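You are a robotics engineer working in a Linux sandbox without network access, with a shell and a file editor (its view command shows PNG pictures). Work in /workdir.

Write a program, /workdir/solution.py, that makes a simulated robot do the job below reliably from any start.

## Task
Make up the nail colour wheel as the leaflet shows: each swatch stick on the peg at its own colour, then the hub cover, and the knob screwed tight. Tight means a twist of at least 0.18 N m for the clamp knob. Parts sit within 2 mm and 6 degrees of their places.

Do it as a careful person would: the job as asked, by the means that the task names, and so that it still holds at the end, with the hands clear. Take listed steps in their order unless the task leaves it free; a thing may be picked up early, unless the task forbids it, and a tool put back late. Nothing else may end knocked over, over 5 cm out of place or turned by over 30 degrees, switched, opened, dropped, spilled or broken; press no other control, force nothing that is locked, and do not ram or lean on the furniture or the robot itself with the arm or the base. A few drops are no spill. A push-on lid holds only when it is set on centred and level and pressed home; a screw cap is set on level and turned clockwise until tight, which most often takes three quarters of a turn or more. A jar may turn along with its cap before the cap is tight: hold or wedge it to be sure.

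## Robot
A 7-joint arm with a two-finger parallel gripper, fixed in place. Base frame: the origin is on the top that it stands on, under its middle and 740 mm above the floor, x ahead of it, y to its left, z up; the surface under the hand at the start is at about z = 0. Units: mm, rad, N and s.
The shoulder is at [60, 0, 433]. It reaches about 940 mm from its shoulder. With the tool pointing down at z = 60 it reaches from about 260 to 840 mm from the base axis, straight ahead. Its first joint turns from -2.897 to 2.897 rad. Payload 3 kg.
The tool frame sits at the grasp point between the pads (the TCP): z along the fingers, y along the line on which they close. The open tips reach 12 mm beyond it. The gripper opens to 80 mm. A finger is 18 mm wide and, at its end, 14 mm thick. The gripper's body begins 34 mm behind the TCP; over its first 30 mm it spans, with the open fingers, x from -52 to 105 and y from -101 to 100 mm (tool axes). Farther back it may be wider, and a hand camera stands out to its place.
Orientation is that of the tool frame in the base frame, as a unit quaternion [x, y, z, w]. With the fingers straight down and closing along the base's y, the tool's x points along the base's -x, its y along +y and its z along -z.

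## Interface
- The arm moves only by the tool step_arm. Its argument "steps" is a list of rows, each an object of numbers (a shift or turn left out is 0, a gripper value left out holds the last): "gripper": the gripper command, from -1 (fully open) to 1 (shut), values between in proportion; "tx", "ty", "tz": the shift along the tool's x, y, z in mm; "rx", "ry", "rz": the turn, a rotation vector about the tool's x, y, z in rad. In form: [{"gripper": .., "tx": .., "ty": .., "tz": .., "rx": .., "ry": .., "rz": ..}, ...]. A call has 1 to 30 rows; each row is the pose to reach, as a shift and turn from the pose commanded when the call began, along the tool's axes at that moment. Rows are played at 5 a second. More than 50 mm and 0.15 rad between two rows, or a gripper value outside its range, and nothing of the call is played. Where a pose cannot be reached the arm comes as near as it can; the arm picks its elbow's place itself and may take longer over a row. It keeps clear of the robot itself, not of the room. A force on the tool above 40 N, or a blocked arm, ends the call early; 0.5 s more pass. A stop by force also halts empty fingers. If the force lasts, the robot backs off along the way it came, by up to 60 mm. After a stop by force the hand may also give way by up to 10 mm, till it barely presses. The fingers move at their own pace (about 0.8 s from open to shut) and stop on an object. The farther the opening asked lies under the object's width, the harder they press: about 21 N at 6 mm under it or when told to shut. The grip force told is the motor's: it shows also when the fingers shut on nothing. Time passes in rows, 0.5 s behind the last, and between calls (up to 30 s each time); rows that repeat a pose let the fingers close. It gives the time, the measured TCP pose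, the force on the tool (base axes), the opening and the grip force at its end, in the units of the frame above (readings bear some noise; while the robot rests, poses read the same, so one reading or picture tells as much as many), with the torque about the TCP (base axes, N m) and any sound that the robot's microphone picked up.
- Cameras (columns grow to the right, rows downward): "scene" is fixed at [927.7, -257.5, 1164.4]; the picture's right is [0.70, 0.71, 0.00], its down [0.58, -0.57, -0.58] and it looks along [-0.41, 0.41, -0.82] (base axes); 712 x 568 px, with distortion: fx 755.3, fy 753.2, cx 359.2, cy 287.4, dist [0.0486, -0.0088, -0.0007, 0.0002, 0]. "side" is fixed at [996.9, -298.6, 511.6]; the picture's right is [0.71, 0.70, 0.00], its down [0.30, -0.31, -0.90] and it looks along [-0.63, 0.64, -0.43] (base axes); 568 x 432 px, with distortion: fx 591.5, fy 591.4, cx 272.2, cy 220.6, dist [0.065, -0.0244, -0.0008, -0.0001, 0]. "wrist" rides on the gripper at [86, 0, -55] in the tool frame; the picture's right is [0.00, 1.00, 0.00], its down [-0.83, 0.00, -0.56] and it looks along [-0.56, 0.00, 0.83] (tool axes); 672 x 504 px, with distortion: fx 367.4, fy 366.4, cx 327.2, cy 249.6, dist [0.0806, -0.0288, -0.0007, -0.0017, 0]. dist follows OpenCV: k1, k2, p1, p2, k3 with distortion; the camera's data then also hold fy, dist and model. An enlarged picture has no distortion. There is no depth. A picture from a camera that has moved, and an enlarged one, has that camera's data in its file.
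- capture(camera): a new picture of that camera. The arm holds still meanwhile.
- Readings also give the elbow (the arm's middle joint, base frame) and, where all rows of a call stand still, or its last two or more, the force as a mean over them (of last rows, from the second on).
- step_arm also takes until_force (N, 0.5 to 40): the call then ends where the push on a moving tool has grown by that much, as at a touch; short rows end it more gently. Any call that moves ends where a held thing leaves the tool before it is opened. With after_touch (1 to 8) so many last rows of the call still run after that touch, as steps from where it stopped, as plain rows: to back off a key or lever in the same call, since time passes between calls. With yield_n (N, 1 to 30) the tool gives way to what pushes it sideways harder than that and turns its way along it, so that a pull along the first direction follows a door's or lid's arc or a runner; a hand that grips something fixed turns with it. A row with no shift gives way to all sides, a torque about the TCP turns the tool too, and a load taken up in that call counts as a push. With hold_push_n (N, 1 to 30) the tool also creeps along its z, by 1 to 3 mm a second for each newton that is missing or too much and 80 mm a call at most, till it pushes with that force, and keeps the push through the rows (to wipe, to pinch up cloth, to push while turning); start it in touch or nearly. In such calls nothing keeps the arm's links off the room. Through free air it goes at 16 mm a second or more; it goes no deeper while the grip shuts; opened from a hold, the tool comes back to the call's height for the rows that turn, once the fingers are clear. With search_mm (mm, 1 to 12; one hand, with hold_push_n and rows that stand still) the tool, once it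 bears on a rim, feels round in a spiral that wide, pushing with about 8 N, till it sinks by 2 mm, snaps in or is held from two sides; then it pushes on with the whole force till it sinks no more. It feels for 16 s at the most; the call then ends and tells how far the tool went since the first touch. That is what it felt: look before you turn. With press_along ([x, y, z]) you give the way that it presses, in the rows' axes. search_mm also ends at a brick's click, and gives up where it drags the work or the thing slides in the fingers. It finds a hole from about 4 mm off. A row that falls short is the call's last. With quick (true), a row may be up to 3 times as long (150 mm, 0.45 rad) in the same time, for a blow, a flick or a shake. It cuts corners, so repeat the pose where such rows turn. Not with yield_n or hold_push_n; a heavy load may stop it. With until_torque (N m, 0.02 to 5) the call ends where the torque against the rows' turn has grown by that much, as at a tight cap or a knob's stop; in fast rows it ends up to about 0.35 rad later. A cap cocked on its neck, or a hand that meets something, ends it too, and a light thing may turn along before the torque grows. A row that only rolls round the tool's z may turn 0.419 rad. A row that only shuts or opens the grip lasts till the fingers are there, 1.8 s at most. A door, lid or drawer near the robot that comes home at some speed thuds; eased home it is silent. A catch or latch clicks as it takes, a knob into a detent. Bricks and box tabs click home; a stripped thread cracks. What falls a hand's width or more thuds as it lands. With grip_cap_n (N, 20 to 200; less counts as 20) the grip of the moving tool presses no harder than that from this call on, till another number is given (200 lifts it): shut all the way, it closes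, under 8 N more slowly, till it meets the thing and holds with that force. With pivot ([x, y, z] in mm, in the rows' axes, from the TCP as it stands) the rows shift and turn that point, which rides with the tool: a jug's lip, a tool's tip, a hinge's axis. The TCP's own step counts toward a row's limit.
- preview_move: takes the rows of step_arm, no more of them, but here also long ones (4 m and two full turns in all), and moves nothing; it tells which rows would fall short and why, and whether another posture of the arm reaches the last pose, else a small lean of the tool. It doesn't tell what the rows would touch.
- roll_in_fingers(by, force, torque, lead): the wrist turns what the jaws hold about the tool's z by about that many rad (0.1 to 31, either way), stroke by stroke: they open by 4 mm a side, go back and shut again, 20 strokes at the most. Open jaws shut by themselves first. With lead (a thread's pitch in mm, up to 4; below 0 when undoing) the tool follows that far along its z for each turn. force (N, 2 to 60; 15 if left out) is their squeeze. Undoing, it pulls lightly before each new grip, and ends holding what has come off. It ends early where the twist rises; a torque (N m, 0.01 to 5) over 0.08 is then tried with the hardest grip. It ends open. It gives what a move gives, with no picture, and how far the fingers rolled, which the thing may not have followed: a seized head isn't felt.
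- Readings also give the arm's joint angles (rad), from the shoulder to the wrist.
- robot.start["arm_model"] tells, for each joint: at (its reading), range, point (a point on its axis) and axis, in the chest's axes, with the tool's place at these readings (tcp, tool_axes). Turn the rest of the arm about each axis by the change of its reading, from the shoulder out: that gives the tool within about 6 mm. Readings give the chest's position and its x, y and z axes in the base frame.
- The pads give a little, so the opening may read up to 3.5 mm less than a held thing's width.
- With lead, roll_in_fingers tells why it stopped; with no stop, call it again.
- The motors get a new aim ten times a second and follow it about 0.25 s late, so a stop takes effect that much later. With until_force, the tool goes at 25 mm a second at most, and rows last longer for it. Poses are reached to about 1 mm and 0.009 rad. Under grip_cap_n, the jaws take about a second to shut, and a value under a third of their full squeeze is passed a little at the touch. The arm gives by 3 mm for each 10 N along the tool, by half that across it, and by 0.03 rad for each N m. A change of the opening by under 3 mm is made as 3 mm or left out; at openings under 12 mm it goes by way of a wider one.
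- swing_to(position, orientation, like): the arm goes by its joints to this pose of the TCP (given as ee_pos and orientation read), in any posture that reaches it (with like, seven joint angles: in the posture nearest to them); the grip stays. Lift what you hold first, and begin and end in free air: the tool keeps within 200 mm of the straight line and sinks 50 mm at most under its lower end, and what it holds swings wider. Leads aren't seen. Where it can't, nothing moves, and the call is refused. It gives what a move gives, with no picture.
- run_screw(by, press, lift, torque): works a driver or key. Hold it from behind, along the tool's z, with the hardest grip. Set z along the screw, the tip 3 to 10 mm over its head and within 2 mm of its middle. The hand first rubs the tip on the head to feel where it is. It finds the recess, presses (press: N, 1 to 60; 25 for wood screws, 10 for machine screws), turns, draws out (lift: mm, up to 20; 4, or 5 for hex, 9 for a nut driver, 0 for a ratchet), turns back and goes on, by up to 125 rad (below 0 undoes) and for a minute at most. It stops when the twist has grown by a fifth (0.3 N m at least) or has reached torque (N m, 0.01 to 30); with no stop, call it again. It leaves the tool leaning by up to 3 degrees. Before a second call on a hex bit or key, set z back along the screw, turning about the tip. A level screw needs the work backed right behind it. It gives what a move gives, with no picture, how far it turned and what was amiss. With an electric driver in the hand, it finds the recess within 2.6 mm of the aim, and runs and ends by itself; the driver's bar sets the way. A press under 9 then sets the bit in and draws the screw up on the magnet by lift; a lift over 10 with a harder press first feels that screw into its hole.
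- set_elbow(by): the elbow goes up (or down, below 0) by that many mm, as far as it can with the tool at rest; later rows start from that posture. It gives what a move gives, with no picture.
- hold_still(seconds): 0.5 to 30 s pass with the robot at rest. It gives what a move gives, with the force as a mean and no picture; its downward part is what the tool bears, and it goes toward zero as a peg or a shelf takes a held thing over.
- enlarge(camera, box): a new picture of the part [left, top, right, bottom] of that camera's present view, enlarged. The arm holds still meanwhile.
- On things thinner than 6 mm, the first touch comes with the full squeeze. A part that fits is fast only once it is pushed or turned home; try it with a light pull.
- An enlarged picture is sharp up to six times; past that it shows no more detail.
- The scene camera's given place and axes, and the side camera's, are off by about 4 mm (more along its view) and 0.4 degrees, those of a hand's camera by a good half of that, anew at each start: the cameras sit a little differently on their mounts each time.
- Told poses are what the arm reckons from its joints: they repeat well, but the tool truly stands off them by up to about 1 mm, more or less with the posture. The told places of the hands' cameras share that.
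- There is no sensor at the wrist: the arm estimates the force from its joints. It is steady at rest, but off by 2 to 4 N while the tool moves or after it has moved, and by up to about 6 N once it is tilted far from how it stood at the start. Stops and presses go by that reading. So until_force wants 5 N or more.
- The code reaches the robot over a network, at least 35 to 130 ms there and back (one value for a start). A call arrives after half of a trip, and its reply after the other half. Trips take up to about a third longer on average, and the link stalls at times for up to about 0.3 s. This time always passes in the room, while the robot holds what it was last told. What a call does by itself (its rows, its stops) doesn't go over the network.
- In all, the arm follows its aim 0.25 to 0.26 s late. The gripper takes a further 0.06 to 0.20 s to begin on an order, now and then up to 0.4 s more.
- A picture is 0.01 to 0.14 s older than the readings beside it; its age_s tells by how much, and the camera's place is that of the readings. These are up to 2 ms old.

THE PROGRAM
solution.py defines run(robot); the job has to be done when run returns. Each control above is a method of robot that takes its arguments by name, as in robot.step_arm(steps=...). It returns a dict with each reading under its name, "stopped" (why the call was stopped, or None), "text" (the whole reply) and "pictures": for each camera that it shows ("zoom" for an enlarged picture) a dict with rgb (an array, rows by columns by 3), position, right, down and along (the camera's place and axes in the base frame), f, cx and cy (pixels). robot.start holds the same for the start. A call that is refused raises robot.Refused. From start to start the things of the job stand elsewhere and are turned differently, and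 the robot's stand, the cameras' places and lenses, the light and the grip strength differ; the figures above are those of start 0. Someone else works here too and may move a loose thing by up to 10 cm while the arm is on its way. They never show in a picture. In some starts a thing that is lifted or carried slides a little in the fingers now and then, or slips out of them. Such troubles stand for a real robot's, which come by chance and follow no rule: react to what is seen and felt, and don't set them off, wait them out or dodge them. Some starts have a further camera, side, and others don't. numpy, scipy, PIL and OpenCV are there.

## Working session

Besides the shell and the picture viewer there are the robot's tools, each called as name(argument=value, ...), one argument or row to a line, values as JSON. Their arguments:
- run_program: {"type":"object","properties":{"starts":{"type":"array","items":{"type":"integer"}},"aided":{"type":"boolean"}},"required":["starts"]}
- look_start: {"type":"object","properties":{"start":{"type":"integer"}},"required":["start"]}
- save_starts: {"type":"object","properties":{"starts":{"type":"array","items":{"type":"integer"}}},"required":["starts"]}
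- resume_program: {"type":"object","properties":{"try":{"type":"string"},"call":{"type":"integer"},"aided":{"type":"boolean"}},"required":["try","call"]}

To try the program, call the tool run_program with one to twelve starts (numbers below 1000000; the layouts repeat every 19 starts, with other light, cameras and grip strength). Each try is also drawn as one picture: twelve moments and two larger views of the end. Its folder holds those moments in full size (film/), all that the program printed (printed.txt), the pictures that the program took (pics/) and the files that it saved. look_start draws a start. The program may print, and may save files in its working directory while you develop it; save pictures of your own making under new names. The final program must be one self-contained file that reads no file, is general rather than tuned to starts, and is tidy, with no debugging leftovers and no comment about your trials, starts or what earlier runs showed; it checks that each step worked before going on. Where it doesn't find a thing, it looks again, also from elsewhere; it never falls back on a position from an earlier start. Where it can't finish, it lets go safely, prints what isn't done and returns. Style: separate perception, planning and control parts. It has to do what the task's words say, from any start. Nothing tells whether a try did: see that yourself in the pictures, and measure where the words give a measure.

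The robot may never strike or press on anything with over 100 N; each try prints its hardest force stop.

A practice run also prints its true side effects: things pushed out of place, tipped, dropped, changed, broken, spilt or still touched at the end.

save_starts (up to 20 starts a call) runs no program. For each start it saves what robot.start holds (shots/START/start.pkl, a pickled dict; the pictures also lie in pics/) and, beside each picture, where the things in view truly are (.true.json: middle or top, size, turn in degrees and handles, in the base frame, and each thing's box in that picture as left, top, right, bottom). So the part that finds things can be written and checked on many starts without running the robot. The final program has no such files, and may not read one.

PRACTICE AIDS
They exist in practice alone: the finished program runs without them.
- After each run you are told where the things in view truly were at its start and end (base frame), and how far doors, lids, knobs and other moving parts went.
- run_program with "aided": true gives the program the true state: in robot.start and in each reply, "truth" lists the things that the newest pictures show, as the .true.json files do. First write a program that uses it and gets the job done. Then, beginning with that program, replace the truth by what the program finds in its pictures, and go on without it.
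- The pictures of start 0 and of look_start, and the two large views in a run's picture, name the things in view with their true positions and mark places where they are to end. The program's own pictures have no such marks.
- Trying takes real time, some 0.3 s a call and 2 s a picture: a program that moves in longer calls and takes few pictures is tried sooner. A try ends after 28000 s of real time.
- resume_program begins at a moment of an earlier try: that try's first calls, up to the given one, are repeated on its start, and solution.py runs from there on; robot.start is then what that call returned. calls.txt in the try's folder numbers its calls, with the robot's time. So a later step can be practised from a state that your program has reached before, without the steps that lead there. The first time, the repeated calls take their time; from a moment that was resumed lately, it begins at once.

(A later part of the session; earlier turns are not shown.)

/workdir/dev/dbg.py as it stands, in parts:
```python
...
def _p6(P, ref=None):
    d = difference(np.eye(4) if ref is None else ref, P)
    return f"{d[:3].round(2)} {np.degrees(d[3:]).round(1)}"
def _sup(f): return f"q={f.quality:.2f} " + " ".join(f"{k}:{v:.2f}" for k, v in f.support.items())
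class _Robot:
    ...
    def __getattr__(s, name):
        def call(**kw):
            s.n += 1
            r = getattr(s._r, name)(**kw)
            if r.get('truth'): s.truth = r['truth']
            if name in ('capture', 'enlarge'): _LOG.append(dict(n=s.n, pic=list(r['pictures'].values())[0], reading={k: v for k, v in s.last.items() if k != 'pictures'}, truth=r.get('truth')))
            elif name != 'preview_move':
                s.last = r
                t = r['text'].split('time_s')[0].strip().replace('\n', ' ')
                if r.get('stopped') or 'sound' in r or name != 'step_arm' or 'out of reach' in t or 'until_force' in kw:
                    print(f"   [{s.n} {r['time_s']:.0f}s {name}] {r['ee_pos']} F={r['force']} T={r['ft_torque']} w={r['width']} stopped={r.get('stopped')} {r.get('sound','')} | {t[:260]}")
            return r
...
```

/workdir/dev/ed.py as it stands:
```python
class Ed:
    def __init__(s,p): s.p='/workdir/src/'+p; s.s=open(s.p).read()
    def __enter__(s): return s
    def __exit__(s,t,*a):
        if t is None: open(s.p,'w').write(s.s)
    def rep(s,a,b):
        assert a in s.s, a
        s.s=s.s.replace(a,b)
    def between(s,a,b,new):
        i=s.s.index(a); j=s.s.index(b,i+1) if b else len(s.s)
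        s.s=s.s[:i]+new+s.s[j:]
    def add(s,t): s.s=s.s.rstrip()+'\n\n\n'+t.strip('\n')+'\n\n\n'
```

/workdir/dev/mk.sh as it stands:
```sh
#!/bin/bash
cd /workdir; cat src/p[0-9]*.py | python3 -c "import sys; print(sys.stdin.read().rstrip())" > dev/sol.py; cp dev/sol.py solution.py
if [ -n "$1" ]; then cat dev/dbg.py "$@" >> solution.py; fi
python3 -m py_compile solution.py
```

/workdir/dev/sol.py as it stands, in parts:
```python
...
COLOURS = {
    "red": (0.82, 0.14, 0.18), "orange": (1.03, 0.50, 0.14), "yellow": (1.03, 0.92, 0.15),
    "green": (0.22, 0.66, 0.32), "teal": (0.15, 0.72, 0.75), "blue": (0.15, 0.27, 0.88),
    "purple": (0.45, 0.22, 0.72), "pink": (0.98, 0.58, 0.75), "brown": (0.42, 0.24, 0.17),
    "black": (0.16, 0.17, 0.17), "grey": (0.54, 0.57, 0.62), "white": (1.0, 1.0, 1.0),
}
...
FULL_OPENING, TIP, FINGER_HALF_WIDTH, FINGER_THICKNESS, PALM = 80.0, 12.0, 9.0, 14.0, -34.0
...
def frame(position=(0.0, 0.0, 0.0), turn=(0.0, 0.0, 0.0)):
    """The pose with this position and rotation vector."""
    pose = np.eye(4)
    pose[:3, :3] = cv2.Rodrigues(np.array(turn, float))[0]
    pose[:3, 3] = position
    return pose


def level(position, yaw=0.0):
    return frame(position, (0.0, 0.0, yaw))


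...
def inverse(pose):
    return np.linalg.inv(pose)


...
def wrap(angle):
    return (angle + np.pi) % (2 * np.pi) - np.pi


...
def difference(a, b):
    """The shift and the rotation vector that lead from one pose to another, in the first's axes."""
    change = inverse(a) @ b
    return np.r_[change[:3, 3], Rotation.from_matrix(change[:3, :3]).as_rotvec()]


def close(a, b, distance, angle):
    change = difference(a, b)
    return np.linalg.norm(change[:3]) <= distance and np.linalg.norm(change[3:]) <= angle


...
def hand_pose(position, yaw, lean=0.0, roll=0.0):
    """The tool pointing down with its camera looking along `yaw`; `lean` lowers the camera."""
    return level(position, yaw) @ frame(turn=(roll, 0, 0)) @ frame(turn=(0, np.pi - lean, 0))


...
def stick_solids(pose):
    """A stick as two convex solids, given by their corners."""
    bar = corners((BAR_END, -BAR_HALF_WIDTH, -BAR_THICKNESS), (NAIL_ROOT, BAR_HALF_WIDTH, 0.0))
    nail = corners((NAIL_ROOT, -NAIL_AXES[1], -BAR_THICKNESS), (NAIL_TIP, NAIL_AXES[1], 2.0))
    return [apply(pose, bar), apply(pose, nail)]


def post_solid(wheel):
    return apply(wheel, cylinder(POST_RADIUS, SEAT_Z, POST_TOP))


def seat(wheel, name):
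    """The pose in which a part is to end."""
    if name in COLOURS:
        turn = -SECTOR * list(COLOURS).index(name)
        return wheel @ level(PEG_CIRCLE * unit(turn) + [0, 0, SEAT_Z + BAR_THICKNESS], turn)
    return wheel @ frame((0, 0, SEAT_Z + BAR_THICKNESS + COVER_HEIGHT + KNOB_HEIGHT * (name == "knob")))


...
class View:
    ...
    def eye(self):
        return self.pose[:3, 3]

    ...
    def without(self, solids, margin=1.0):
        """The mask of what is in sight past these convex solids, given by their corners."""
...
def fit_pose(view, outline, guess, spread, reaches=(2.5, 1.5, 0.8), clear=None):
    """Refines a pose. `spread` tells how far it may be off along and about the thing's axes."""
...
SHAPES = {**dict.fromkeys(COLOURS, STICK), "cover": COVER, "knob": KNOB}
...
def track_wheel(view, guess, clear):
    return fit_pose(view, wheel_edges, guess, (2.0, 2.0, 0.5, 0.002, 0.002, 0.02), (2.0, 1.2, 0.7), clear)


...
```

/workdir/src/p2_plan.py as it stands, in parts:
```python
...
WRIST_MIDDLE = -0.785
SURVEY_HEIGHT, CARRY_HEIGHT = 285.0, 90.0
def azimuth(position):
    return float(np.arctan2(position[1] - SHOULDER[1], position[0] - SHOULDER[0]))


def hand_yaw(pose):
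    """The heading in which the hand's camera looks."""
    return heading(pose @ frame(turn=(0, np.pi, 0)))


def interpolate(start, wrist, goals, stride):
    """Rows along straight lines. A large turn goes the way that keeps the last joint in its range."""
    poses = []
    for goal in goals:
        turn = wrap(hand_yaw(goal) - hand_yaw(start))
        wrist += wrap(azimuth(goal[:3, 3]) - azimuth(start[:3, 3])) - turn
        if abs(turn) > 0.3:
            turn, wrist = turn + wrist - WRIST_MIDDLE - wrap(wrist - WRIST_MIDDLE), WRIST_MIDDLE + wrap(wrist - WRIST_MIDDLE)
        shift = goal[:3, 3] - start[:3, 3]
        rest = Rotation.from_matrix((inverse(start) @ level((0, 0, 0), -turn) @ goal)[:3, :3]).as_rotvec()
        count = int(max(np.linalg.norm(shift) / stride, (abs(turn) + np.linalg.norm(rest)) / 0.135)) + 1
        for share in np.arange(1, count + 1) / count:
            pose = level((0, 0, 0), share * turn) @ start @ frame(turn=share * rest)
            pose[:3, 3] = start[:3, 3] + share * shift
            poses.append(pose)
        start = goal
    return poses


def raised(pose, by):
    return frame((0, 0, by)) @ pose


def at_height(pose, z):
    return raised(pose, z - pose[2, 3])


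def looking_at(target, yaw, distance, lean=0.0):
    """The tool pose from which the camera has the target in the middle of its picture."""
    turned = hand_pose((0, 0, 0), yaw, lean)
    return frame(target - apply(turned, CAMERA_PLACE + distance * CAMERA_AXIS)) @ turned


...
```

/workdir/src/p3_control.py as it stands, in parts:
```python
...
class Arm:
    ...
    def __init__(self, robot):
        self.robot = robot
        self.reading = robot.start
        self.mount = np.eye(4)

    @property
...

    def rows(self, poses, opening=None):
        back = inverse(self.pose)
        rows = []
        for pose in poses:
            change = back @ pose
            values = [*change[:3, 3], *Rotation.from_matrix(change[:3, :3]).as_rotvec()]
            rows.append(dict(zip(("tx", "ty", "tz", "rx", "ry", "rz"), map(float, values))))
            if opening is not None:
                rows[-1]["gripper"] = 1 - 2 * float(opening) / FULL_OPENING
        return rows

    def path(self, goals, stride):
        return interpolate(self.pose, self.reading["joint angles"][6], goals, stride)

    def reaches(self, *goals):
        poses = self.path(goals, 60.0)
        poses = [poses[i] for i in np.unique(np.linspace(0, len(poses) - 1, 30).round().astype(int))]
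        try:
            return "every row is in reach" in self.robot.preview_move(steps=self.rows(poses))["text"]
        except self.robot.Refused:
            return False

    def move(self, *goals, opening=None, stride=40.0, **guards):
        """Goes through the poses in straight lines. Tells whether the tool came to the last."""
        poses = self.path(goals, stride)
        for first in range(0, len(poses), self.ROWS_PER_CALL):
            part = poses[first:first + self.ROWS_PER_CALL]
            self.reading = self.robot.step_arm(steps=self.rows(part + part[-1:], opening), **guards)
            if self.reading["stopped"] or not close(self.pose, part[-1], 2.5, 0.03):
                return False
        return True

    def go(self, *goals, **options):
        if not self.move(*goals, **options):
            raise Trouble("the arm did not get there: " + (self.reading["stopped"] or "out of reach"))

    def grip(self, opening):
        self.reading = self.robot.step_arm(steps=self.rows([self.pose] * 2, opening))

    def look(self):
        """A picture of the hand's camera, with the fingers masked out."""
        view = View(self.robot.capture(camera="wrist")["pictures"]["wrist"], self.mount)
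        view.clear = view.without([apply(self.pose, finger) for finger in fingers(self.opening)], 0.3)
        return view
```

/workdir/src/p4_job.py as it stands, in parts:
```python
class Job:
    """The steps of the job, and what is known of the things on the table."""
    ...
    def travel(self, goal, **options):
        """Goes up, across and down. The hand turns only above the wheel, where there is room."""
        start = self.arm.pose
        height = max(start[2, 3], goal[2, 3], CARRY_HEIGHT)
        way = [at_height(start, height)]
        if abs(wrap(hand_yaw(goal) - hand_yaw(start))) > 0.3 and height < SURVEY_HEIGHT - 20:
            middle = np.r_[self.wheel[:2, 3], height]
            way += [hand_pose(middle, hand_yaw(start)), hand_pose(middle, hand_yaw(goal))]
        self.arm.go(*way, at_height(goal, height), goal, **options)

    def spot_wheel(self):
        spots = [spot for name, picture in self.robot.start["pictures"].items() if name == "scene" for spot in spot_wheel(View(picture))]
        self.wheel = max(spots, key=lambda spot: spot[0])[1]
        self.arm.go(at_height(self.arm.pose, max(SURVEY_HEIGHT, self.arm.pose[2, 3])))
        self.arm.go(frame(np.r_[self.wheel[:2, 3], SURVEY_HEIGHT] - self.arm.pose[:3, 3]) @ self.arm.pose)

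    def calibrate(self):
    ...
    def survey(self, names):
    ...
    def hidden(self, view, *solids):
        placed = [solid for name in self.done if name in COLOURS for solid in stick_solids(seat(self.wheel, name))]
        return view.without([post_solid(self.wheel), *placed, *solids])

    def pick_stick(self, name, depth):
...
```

run_program(
  starts=[13],
  aided=true,
)

```text
start 13: the program ran to its end; ended at 59 s after 41 calls; force stops 0; side effects: none; picture: runs/009_start13/film.png
truly, at the start (base frame, mm): colour wheel base middle [453.0, 334.0, 30.0], turned 177.0 degrees; swatch stick middle [206.0, 241.0, 34.0], turned 174.0 degrees; swatch stick middle [630.0, 305.0, 34.0], turned 1.0 degrees; swatch stick middle [217.0, 355.0, 34.0], turned 174.0 degrees; swatch stick middle [203.0, 204.0, 34.0], turned 174.0 degrees; swatch stick middle [629.0, 381.0, 34.0], turned 1.0 degrees; swatch stick middle [631.0, 229.0, 34.0], turned 1.0 degrees; swatch stick middle [214.0, 317.0, 34.0], turned 174.0 degrees; swatch stick middle [632.0, 191.0, 34.0], turned 1.0 degrees; swatch stick middle [221.0, 393.0, 34.0], turned 174.0 degrees; swatch stick middle [629.0, 343.0, 34.0], turned 1.0 degrees; swatch stick middle [210.0, 279.0, 34.0], turned 174.0 degrees; swatch stick middle [630.0, 267.0, 34.0], turned 1.0 degrees; hub cover middle [97.0, 309.0, 31.0], turned 174.0 degrees; clamp knob middle [746.0, 268.0, 31.0], turned -179.0 degrees; colour wheel leaflet middle [402.0, 564.0, 133.0], turned 0.0 degrees
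truly, at the end (base frame, mm): colour wheel base middle [453.0, 334.0, 30.0], turned 177.0 degrees; swatch stick middle [206.0, 241.0, 34.0], turned 174.0 degrees; swatch stick middle [630.0, 305.0, 34.0], turned 1.0 degrees; swatch stick middle [217.0, 355.0, 34.0], turned 174.0 degrees; swatch stick middle [203.0, 204.0, 34.0], turned 174.0 degrees; swatch stick middle [629.0, 381.0, 34.0], turned 1.0 degrees; swatch stick middle [631.0, 229.0, 34.0], turned 1.0 degrees; swatch stick middle [214.0, 317.0, 34.0], turned 174.0 degrees; swatch stick middle [632.0, 191.0, 34.0], turned 1.0 degrees; swatch stick middle [221.0, 393.0, 34.0], turned 174.0 degrees; swatch stick middle [629.0, 343.0, 34.0], turned 1.0 degrees; swatch stick middle [210.0, 279.0, 34.0], turned 174.0 degrees; swatch stick middle [630.0, 267.0, 34.0], turned 1.0 degrees; hub cover middle [97.0, 309.0, 31.0], turned 174.0 degrees; clamp knob middle [746.0, 268.0, 31.0], turned -179.0 degrees; colour wheel parts board middle [683.0, 287.0, 16.0], turned 1.0 degrees
.2, -1.8]
hold       [-0.2 -0.3  0. ] [-3.  3.  1.] F [-1.2, -0.3, -1.8]
1,1,-8     [-0.2 -0.4  0.4] [-1.  4.  1.] F [-0.4, -0.6, 0.1]
-4         [ 0.  -0.4  0.5] [-1.  4.  1.] F [-1.3, 0.6, -0.3]
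-6 guard   [ 0.  -0.3 -0.1] [-3.  3.  1.] F [-0.4, 1.3, 0.3]
.5,0,0     [-0.4 -0.2  0. ] [-3.  3.  1.] F [-0.4, 1.3, 0.3]
.5,0,0     [-0.1 -0.1  0. ] [-3.  3.  1.] F [-0.3, 1.5, 0.9]
0,-1,0     [-0.1 -0.6 -0.1] [-3.  3.  1.] F [-0.3, 1.3, 0.6]
+10        [ 0.  -0.2 -0.1] [-0.  2.  1.] F [-1.0, 1.3, -0.1]
-5         [ 0.3 -0.2 -0.1] [-0.  2.  1.] F [0.1, 1.2, -0.1]
-5         [ 0.2 -0.3  0.4] [-0.  2.  1.] F [-0.1, 0.2, 1.2]
turn       [ 0.1 -0.1  0.3] [ 3. -0.  1.] F [0.0, -1.3, -2.0]
[1.063, 0.415, -0.374, 2.428, 0.438, 0.354, 1.904] [182.0, 158.0, 691.0]
elbow      [ 0.2 -0.1  0.3] [ 3. -0.  4.] F [0.0, -1.3, -1.9]
[1.063, 0.415, -0.372, 2.428, 0.438, 0.354, 1.902] [182.0, 158.0, 691.0] 22.2 
down45     [-0.3 -0.3 -0.1] [ 3. -0.  4.] F [-0.7, 0.6, -0.7]
hold       [-0.2 -0.3  0. ] [ 3. -0.  4.] F [-0.7, 0.5, -0.5]
1,1,-8     [-0.7 -0.6  0.5] [ 3. -0.  4.] F [-0.2, -0.1, 0.5]
-4         [0.4 0.2 0.6] [ 1. -1.  4.] F [-0.3, -0.3, -0.2]
-6 guard   [-0.7 -0.3  0.2] [ 3. -0.  4.] F [-1.4, -1.2, 0.6]
.5,0,0     [ 0.4 -0.3  0.5] [ 3. -0.  4.] F [-1.8, -1.6, 1.0]
.5,0,0     [-0.1 -0.3  0.5] [ 3. -0.  4.] F [-1.7, -1.6, 1.0]
0,-1,0     [-0.3 -0.6  0.3] [ 3. -0.  4.] F [-1.8, -1.4, 1.4]
+10        [-0.1 -0.7 -0.4] [ 3. -0.  4.] F [-0.4, -0.1, -0.3]
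-5         [ 0.3 -0.5  0.3] [ 1. -1.  4.] F [0.5, 0.0, 0.7]
-5         [ 0.1 -0.3  0. ] [ 3. -0.  4.] F [0.6, -0.2, 0.0]
turn       [ 0.5 -0.2  0.3] [2. 0. 6.] F [-0.1, 0.2, -0.3]
[-0.208, 0.536, 0.717, 2.386, -0.824, 0.473, -2.403] [281.1, 9.0, 673.0]
elbow      [-0.4 -0.2  0.2] [2. 0. 4.] F [-0.1, 0.5, -0.8]
[0.141, 0.422, 0.408, 2.426, -0.473, 0.36, -2.641] [251.9, 60.0, 690.0] 46.1 
down45     [ 0.  -0.4 -0.1] [2. 0. 4.] F [-0.8, -0.6, 0.2]
hold       [ 0.  -0.4  0. ] [2. 0. 1.] F [-0.8, -0.6, 0.2]
1,1,-8     [ 0.5 -0.6  0.3] [2. 0. 1.] F [-1.3, 0.5, -0.1]
-4         [-0.3  0.1  0.4] [2. 0. 4.] F [-0.4, -0.1, -0.1]
-6 guard   [-0.2 -0.2  0. ] [2. 0. 4.] F [-0.5, 1.0, 0.6]
.5,0,0     [-0.7 -0.2  0.1] [2. 0. 1.] F [-0.5, 1.1, 0.6]
.5,0,0     [-0.6 -0.1 -0.2] [2. 0. 4.] F [-0.5, 0.9, 0.2]
0,-1,0     [-0.4 -0.4  0.1] [ 2. -1.  1.] F [-0.3, 0.9, 0.1]
+10        [-0.2 -0.6  0. ] [ 2. -1.  1.] F [-0.5, 0.8, -1.2]
-5         [-0.5 -0.4  0.3] [2. 0. 1.] F [-0.2, 0.5, -0.1]
-5         [ 0.  -0.1 -0.1] [2. 0. 4.] F [-1.0, 1.3, -0.4]
```

```bash
cd /workdir && head -c 2600 runs/009_start13/printed.txt
```

```text
start      [-0.2 -0.6 -0.1] [0. 0. 0.] F [0.5, 0.9, -1.4]
turn       [0.1 0.  0.2] [-3.  5.  3.] F [0.4, 0.7, -0.4]
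[0.52, 0.38, 0.087, 2.44, -0.101, 0.328, 0.194] [225.0, 102.1, 696.3]
elbow      [ 0.2 -0.1  0.1] [-3.  3.  1.] F [0.4, 0.7, -0.5]
[0.52, 0.38, 0.086, 2.44, -0.101, 0.328, 0.194] [225.0, 102.1, 696.3] 4.0 
down45     [-0.2 -0.2 -0.1] [-3.  3.  1.] F [-1.3, -0.2, -1.8]
hold       [-0.2 -0.3  0. ] [-3.  3.  1.] F [-1.2, -0.3, -1.8]
1,1,-8     [-0.2 -0.4  0.4] [-1.  4.  1.] F [-0.4, -0.6, 0.1]
-4         [ 0.  -0.4  0.5] [-1.  4.  1.] F [-1.3, 0.6, -0.3]
-6 guard   [ 0.  -0.3 -0.1] [-3.  3.  1.] F [-0.4, 1.3, 0.3]
.5,0,0     [-0.4 -0.2  0. ] [-3.  3.  1.] F [-0.4, 1.3, 0.3]
.5,0,0     [-0.1 -0.1  0. ] [-3.  3.  1.] F [-0.3, 1.5, 0.9]
0,-1,0     [-0.1 -0.6 -0.1] [-3.  3.  1.] F [-0.3, 1.3, 0.6]
+10        [ 0.  -0.2 -0.1] [-0.  2.  1.] F [-1.0, 1.3, -0.1]
-5         [ 0.3 -0.2 -0.1] [-0.  2.  1.] F [0.1, 1.2, -0.1]
-5         [ 0.2 -0.3  0.4] [-0.  2.  1.] F [-0.1, 0.2, 1.2]
turn       [ 0.1 -0.1  0.3] [ 3. -0.  1.] F [0.0, -1.3, -2.0]
[1.063, 0.415, -0.374, 2.428, 0.438, 0.354, 1.904] [182.0, 158.0, 691.0]
elbow      [ 0.2 -0.1  0.3] [ 3. -0.  4.] F [0.0, -1.3, -1.9]
[1.063, 0.415, -0.372, 2.428, 0.438, 0.354, 1.902] [182.0, 158.0, 691.0] 22.2 
down45     [-0.3 -0.3 -0.1] [ 3. -0.  4.] F [-0.7, 0.6, -0.7]
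hold       [-0.2 -0.3  0. ] [ 3. -0.  4.] F [-0.7, 0.5, -0.5]
1,1,-8     [-0.7 -0.6  0.5] [ 3. -0.  4.] F [-0.2, -0.1, 0.5]
-4         [0.4 0.2 0.6] [ 1. -1.  4.] F [-0.3, -0.3, -0.2]
-6 guard   [-0.7 -0.3  0.2] [ 3. -0.  4.] F [-1.4, -1.2, 0.6]
.5,0,0     [ 0.4 -0.3  0.5] [ 3. -0.  4.] F [-1.8, -1.6, 1.0]
.5,0,0     [-0.1 -0.3  0.5] [ 3. -0.  4.] F [-1.7, -1.6, 1.0]
0,-1,0     [-0.3 -0.6  0.3] [ 3. -0.  4.] F [-1.8, -1.4, 1.4]
+10        [-0.1 -0.7 -0.4] [ 3. -0.  4.] F [-0.4, -0.1, -0.3]
-5         [ 0.3 -0.5  0.3] [ 1. -1.  4.] F [0.5, 0.0, 0.7]
-5         [ 0.1 -0.3  0. ] [ 3. -0.  4.] F [0.6, -0.2, 0.0]
turn       [ 0.5 -0.2  0.3] [2. 0. 6.] F [-0.1, 0.2, -0.3]
[-0.208, 0.536, 0.717, 2.386, -0.824, 0.473, -2.403] [281.1, 9.0, 673.0]
elbow      [-0.4 -0.2  0.2] [2. 0. 4.] F [-0.1, 0.5, -0.8]
[0.141, 0.422, 0.408, 2.426, -0.473, 0.36, -2.641] [251.9, 60.0, 690.0] 46.1 
down45     [ 0.  -0.4 -0.1] [2. 0. 4.] F [-0.8, -0.6, 0.2]
hold       [ 0.  -0.4  0. ] [2. 0. 1.] F [-0.8, -0.6, 0.2]
1,1,-8     [ 0.5 -0.6  0.3] [2. 0. 1.] F [-1.3, 0.5, -0.1]
-4         [-0.3  0.1  0.4] [2. 0. 4.] F [-0.4, -0.1, -0.1]
-6 guard   [-0.2 -0.2  0. ] [2. 0. 4.] F [-0.5, 1.0, 0.6]
.5,0,0     [-0.7 -0.2  0.1] [2. 0. 1.] F [-0.5, 1.1, 0.6]
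.5,0,0     [-0.6 -0.1 -0
```

```bash
cd /workdir && python3 - <<'E'
import sys; sys.path.insert(0,'dev')
from ed import Ed
with Ed('p2_plan.py') as e:
    e.between('def interpolate','def raised','''def twist(pose, near=-WRIST_MIDDLE):
    """The hand's yaw against the arm's plane: about what the last joint turns back from zero."""
    return near + wrap(hand_yaw(pose) - azimuth(pose[:3, 3]) - near)


def interpolate(start, last_joint, goals, stride):
    """Rows along straight lines. A large turn goes the way that keeps the last joint in its range."""
    poses, twisted = [], twist(start, -last_joint)
    for goal in goals:
        turn = wrap(hand_yaw(goal) - hand_yaw(start))
        twisted += turn - wrap(azimuth(goal[:3, 3]) - azimuth(start[:3, 3]))
        if abs(turn) > 0.3:
            turn, twisted = turn + twist(goal) - twisted, twist(goal)
        shift = goal[:3, 3] - start[:3, 3]
        rest = difference(start, level((0, 0, 0), -turn) @ goal)[3:]
        count = int(max(np.linalg.norm(shift) / stride, (abs(turn) + np.linalg.norm(rest)) / 0.135)) + 1
        for share in np.arange(1, count + 1) / count:
            pose = level((0, 0, 0), share * turn) @ start @ frame(turn=share * rest)
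            pose[:3, 3] = start[:3, 3] + share * shift
            poses.append(pose)
        start = goal
    return poses


''')
with Ed('p3_control.py') as e:
    e.rep('''        self.mount = np.eye(4)
''','''        self.aim = self.pose
        self.mount = np.eye(4)
''')
    e.between('    def rows(','    def reaches','''    def rows(self, poses, opening=None):
        grip = {} if opening is None else {"gripper": 1 - 2 * float(opening) / FULL_OPENING}
        return [dict(zip(("tx", "ty", "tz", "rx", "ry", "rz"), difference(self.aim, pose).tolist()), **grip)
                for pose in poses]

    def path(self, goals, stride):
        return interpolate(self.aim, self.reading["joint angles"][6], goals, stride)

    def note(self, reading, aim):
        """Keeps track of the commanded pose, from which rows count. Tells whether the tool is at `aim`."""
        self.reading = reading
        error = difference(aim, self.pose)
        arrived = not reading["stopped"] and close(aim, self.pose, 2.5, 0.03)
        shift_gain = 0.2 if arrived else 1.0
        turn_gain = 0.1 if np.linalg.norm(error[3:]) < 0.012 else 1.0
        self.aim = aim @ frame(shift_gain * error[:3], turn_gain * error[3:])
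        return arrived

''')
    e.between('            self.reading = self.robot.step_arm(steps=self.rows(part','                return False','''            reading = self.robot.step_arm(steps=self.rows(part + part[-1:], opening), **guards)
            if not self.note(reading, part[-1]):
''')
    e.between('    def grip(','    def look','''    def grip(self, opening):
        self.note(self.robot.step_arm(steps=self.rows([self.aim] * 2, opening)), self.aim)

    def raise_elbow(self):
        self.note(self.robot.set_elbow(by=400.0), self.aim)

''')
with Ed('p4_job.py') as e:
    e.between('        start = self.arm.pose\n        height','    def spot_wheel','''        start = self.arm.aim
        height = max(start[2, 3], goal[2, 3], CARRY_HEIGHT)
        way = [at_height(start, height)]
        if abs(wrap(hand_yaw(goal) - hand_yaw(start))) > 0.3 and height < SURVEY_HEIGHT - 20:
            middle = np.r_[self.wheel[:2, 3], height]
            self.arm.go(*way, hand_pose(middle, hand_yaw(start)), **options)
            self.arm.raise_elbow()
            way = [hand_pose(middle, hand_yaw(goal))]
        self.arm.go(*way, at_height(goal, height), goal, **options)

''')
E
cat > dev/x_ins.py <<'E'

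def run(robot):
    robot = _Robot(robot)
    job = Job(robot); arm = job.arm
    def measure(name, held):
        job.travel(raised(seat(job.wheel, name), 18.0) @ inverse(held))
        view = arm.look()
        f = fit_pose(view, stick_edges, arm.pose @ held, (1.5, 0.4, 1.5, 0.03, 0.05, 0.01), (3, 2, 1.0, 0.6), view.without([post_solid(job.wheel)]))
        w = track_wheel(view, job.wheel, job.hidden(view, *stick_solids(f.pose)))
        print('  held change', _p6(f.pose, arm.pose @ held), min(f.support.values()), 'wheel change', _p6(w.pose, job.wheel), round(min(w.support.values()), 2))
        job.wheel = w.pose
        return inverse(arm.pose) @ f.pose
    try:
        job.spot_wheel(); job.calibrate(); job.survey(list(SHAPES))
        tests = {'red': [(0.7, 0, 12), (0, 0.7, 12), (1.1, 0, 12), (-1.1, 0, 12)], 'orange': [(0, 1.1, 12), (2, 0, 8), (0, 2.0, 8)], 'yellow': [(-2, 0, 8), (0, -2.5, 15)]}
        for i, name in enumerate(COLOURS):
            print(name, robot.n)
            held = job.pick_stick(name, 4.0)
            for dx, dy, force in tests.get(name, []) + [(0, 0, 12)]:
                held = measure(name, held)
                goal = seat(job.wheel, name) @ frame((dx, dy, 0)) @ inverse(held)
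                arm.go(raised(goal, 10.0))
                ok = arm.move(raised(goal, 0.3), stride=2.0, until_force=force)
                print('  test', dx, dy, force, ok, 'stick at', _p6(arm.pose @ held, seat(job.wheel, name)))
                if not ok:
                    arm.note(robot.step_arm(steps=arm.rows([arm.aim] * 5), hold_push_n=6, search_mm=3), arm.aim)
                    print('  search', arm.reading['text'].split('time_s')[0][:300], 'stick at', _p6(arm.pose @ held, seat(job.wheel, name)), arm.reading['force'], arm.reading['time_s'])
            arm.grip(16.0)
            arm.go(raised(arm.aim, 14.0), stride=7.0)
            arm.go(at_height(arm.aim, CARRY_HEIGHT))
            view = arm.look()
            fit = fit_pose(view, stick_edges, seat(job.wheel, name), (1, 1, 1, 0.01, 0.03, 0.02), (2.0, 1.2, 0.7), view.without([post_solid(job.wheel)]))
            job.done.append(name)
            print('  seated', _p6(fit.pose, seat(job.wheel, name)), _sup(fit), arm.reading['elbow'])
    finally:
        _pk.dump(dict(log=_LOG, mount=job.arm.mount, wheel=job.wheel, parts=job.parts), open('out.pkl', 'wb'))
E
sed -i "s/or name != 'step_arm' or 'out of reach' in t or 'until_force' in kw:/or name not in ('step_arm', 'set_elbow') or 'out of reach' in t:/; s/t\[:260\]/t[:200]/; s/stopped={r.get('stopped')}/stopped={(r.get('stopped') or '')[:70]}/" dev/dbg.py
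dev/mk.sh dev/x_ins.py
```

```text
(no output)
```

run_program(
  starts=[13],
  aided=true,
)

```text
start 13: the program crashed; ended at 75 s after 30 calls; force stops 0; side effects: none; picture: runs/010_start13/film.png
truly, at the start (base frame, mm): colour wheel base middle [453.0, 334.0, 30.0], turned 177.0 degrees; swatch stick middle [206.0, 241.0, 34.0], turned 174.0 degrees; swatch stick middle [630.0, 305.0, 34.0], turned 1.0 degrees; swatch stick middle [217.0, 355.0, 34.0], turned 174.0 degrees; swatch stick middle [203.0, 204.0, 34.0], turned 174.0 degrees; swatch stick middle [629.0, 381.0, 34.0], turned 1.0 degrees; swatch stick middle [631.0, 229.0, 34.0], turned 1.0 degrees; swatch stick middle [214.0, 317.0, 34.0], turned 174.0 degrees; swatch stick middle [632.0, 191.0, 34.0], turned 1.0 degrees; swatch stick middle [221.0, 393.0, 34.0], turned 174.0 degrees; swatch stick middle [629.0, 343.0, 34.0], turned 1.0 degrees; swatch stick middle [210.0, 279.0, 34.0], turned 174.0 degrees; swatch stick middle [630.0, 267.0, 34.0], turned 1.0 degrees; hub cover middle [97.0, 309.0, 31.0], turned 174.0 degrees; clamp knob middle [746.0, 268.0, 31.0], turned -179.0 degrees; colour wheel leaflet middle [402.0, 564.0, 133.0], turned 0.0 degrees
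truly, at the end (base frame, mm): colour wheel base middle [453.0, 334.0, 30.0], turned 177.0 degrees; swatch stick middle [206.0, 241.0, 34.0], turned 174.0 degrees; swatch stick middle [630.0, 305.0, 34.0], turned 1.0 degrees; swatch stick middle [217.0, 355.0, 34.0], turned 174.0 degrees; swatch stick middle [203.0, 204.0, 34.0], turned 174.0 degrees; swatch stick middle [629.0, 381.0, 34.0], turned 1.0 degrees; swatch stick middle [631.0, 229.0, 34.0], turned 1.0 degrees; swatch stick middle [214.0, 317.0, 34.0], turned 174.0 degrees; swatch stick middle [632.0, 191.0, 34.0], turned 1.0 degrees; swatch stick middle [221.0, 393.0, 34.0], turned 174.0 degrees; swatch stick middle [629.0, 343.0, 34.0], turned 1.0 degrees; swatch stick middle [210.0, 279.0, 34.0], turned 174.0 degrees; swatch stick middle [630.0, 267.0, 34.0], turned 1.0 degrees; hub cover middle [97.0, 309.0, 31.0], turned 174.0 degrees; clamp knob middle [746.0, 268.0, 31.0], turned -179.0 degrees; colour wheel parts board middle [159.0, 303.0, 16.0], turned -6.0 degrees
red 28
Traceback (most recent call last):
  File "solution.py", line 914, in run
    held = job.pick_stick(name, 4.0)
  File "solution.py", line 848, in pick_stick
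    self.travel(at_height(stick_grasp(self.parts[name]), CARRY_HEIGHT), opening=24.0)
    ~~~~~~~~~~~^^^^^^^^^^^^^^^^^^^^^^^^^^^^^^^^^^^^^^^^^^^^^^^^^^^^^^^^^^^^^^^^^^^^^^
  File "solution.py", line 811, in travel
    self.arm.go(*way, at_height(goal, height), goal, **options)
    ~~~~~~~~~~~^^^^^^^^^^^^^^^^^^^^^^^^^^^^^^^^^^^^^^^^^^^^^^^^
  File "solution.py", line 776, in go
    raise Trouble("the arm did not get there: " + (self.reading["stopped"] or "out of reach"))
<run_path>.Trouble: the arm did not get there: out of reach
```

```bash
cd /workdir && head -c 7000 runs/010_start13/printed.txt
```

```text
red 28
Traceback (most recent call last):
  File "solution.py", line 914, in run
    held = job.pick_stick(name, 4.0)
  File "solution.py", line 848, in pick_stick
    self.travel(at_height(stick_grasp(self.parts[name]), CARRY_HEIGHT), opening=24.0)
    ~~~~~~~~~~~^^^^^^^^^^^^^^^^^^^^^^^^^^^^^^^^^^^^^^^^^^^^^^^^^^^^^^^^^^^^^^^^^^^^^^
  File "solution.py", line 811, in travel
    self.arm.go(*way, at_height(goal, height), goal, **options)
    ~~~~~~~~~~~^^^^^^^^^^^^^^^^^^^^^^^^^^^^^^^^^^^^^^^^^^^^^^^^
  File "solution.py", line 776, in go
    raise Trouble("the arm did not get there: " + (self.reading["stopped"] or "out of reach"))
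<run_path>.Trouble: the arm did not get there: out of reach
```

```bash
cd /workdir && ls && ls dev src runs && cat src/p0_head.py
```

```text
__pycache__
dev
pics
runs
shots
solution.py
src
start0
dev:
a.png
all1.png
all2.png
b.png
base.py
c.png
cols0.pkl
cols6.pkl
dbg.py
ed.py
fitstick.py
fitwheel.py
fitwheel2.py
geo.py
layouts.pkl
mk.sh
sol.py
t_a.py
t_col.py
t_find.py
t_geo.py
t_geo2.py
t_mask.py
t_ov.py
t_wheel.py
util.py
wheelfit.pkl
wheelfit2.pkl
x_ins.py
x_place.py
x_survey.py
x_track.py

runs:
002_start1
003_start13
004_start13
005_start13
006_start13
007_start0
007_start1
007_start18
007_start5
007_start6
007_start9
008_start13
009_start13
010_start13

src:
p0_head.py
p1_see.py
p2_plan.py
p3_control.py
p4_job.py
"""Makes up the nail colour wheel: twelve swatch sticks, the hub cover, the clamp knob.

The file has four parts: the product's and the hand's dimensions, perception, planning and
control. Lengths are in mm, angles in rad. A thing's pose is a 4 x 4 matrix in the base frame.
"""
from dataclasses import dataclass, field
from itertools import product

import cv2
import numpy as np
from scipy.ndimage import gaussian_filter1d
from scipy.optimize import least_squares
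from scipy.spatial.transform import Rotation

# ======================================================================================
# Dimensions
# ======================================================================================

# The colours in the leaflet's order, which runs clockwise round the wheel, with their
# brightness (red, green, blue) as a share of the white plastic's.
COLOURS = {
    "red": (0.82, 0.14, 0.18), "orange": (1.03, 0.50, 0.14), "yellow": (1.03, 0.92, 0.15),
    "green": (0.22, 0.66, 0.32), "teal": (0.15, 0.72, 0.75), "blue": (0.15, 0.27, 0.88),
    "purple": (0.45, 0.22, 0.72), "pink": (0.98, 0.58, 0.75), "brown": (0.42, 0.24, 0.17),
    "black": (0.16, 0.17, 0.17), "grey": (0.54, 0.57, 0.62), "white": (1.0, 1.0, 1.0),
}
SECTOR = 2 * np.pi / len(COLOURS)

# Wheel: origin under its middle, x through the red sector.
WHEEL_RADIUS = 83.0
FLOOR_Z, SEAT_Z, TAB_TOP, PEG_TOP, POST_TOP = 9.0, 21.7, 27.5, 29.2, 60.5
HUB_RADIUS, RIM_INNER, RIM_OUTER, PEG_CIRCLE, POST_RADIUS = 41.0, 74.0, 80.0, 31.0, 4.0
DIVIDER_HALF_ANGLE = 0.0258
BEVEL = 0.3

# Stick: origin in the middle of the hole on the upper face, x towards the nail.
BAR_END, BAR_HALF_WIDTH, BAR_THICKNESS, HOLE_RADIUS = -5.75, 4.96, 4.0, 2.35
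NAIL_ROOT, NAIL_TIP = 51.7, 83.0
NAIL_MIDDLE, NAIL_AXES = np.array([60.9, 0.0, -2.7]), np.array([22.6, 8.73, 5.6])

# Cover and knob: origin in the middle of the top.
COVER_HEIGHT, COVER_RADIUS, BOSS_HEIGHT, BOSS_RADIUS, BORE_RADIUS = 20.8, 40.1, 13.5, 14.0, 4.4
KNOB_HEIGHT, KNOB_RADIUS, KNOB_GRIP_HEIGHT = 21.0, 15.9, 13.2
TIGHT_TORQUE = 0.18

# Parts boards.
BOARD_TOP, RAIL_TOP = 20.0, 31.0

# Hand, in the tool frame.
FULL_OPENING, TIP, FINGER_HALF_WIDTH, FINGER_THICKNESS, PALM = 80.0, 12.0, 9.0, 14.0, -34.0
CAMERA_PLACE, CAMERA_AXIS = np.array([86.0, 0.0, -55.0]), np.array([-0.56, 0.0, 0.83])


# ======================================================================================
# Geometry
# ======================================================================================

def frame(position=(0.0, 0.0, 0.0), turn=(0.0, 0.0, 0.0)):
    """The pose with this position and rotation vector."""
    pose = np.eye(4)
    pose[:3, :3] = cv2.Rodrigues(np.array(turn, float))[0]
    pose[:3, 3] = position
    return pose


def level(position, yaw=0.0):
    return frame(position, (0.0, 0.0, yaw))


def apply(pose, points):
    return np.asarray(points, float) @ pose[:3, :3].T + pose[:3, 3]


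def inverse(pose):
    return np.linalg.inv(pose)


def heading(pose):
    return float(np.arctan2(pose[1, 0], pose[0, 0]))


def tilt(pose):
    return float(np.arccos(np.clip(pose[2, 2], -1.0, 1.0)))


def wrap(angle):
    return (angle + np.pi) % (2 * np.pi) - np.pi


def unit(angle):
    angle = np.asarray(angle, float)
    return np.stack([np.cos(angle), np.sin(angle), np.zeros_like(angle)], -1)


def apart(a, b):
    """The distance of two points as seen from above."""
    return float(np.hypot(a[0] - b[0], a[1] - b[1]))


def difference(a, b):
    """The shift and the rotation vector that lead from one pose to another, in the first's axes."""
    change = inverse(a) @ b
    return np.r_[change[:3, 3], Rotation.from_matrix(change[:3, :3]).as_rotvec()]


def close(a, b, distance, angle):
    change = difference(a, b)
    return np.linalg.norm(change[:3]) <= distance and np.linalg.norm(change[3:]) <= angle


def corners(low, high):
    return np.array(list(product(*zip(low, high))), float)


def cylinder(radius, low, high):
    ring = radius * unit(np.linspace(0, 2 * np.pi, 24, endpoint=False))
    return np.vstack([ring + [0, 0, low], ring + [0, 0, high]])


def hand_pose(position, yaw, lean=0.0, roll=0.0):
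    """The tool pointing down with its camera looking along `yaw`; `lean` lowers the camera."""
    return level(position, yaw) @ frame(turn=(roll, 0, 0)) @ frame(turn=(0, np.pi - lean, 0))


def fingers(opening):
    """The corners of the two fingers in the tool frame."""
    gap = opening / 2
    tip = corners((-FINGER_HALF_WIDTH, gap, -6.0), (FINGER_HALF_WIDTH, gap + FINGER_THICKNESS, TIP))
    root = corners((-11.0, gap, PALM), (11.0, gap + 30.0, PALM))
    return [np.vstack([tip, root]) * [1, side, 1] for side in (-1, 1)]


def stick_solids(pose):
    """A stick as two convex solids, given by their corners."""
    bar = corners((BAR_END, -BAR_HALF_WIDTH, -BAR_THICKNESS), (NAIL_ROOT, BAR_HALF_WIDTH, 0.0))
    nail = corners((NAIL_ROOT, -NAIL_AXES[1], -BAR_THICKNESS), (NAIL_TIP, NAIL_AXES[1], 2.0))
    return [apply(pose, bar), apply(pose, nail)]


def post_solid(wheel):
    return apply(wheel, cylinder(POST_RADIUS, SEAT_Z, POST_TOP))


def seat(wheel, name):
    """The pose in which a part is to end."""
    if name in COLOURS:
        turn = -SECTOR * list(COLOURS).index(name)
        return wheel @ level(PEG_CIRCLE * unit(turn) + [0, 0, SEAT_Z + BAR_THICKNESS], turn)
    return wheel @ frame((0, 0, SEAT_Z + BAR_THICKNESS + COVER_HEIGHT + KNOB_HEIGHT * (name == "knob")))
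```

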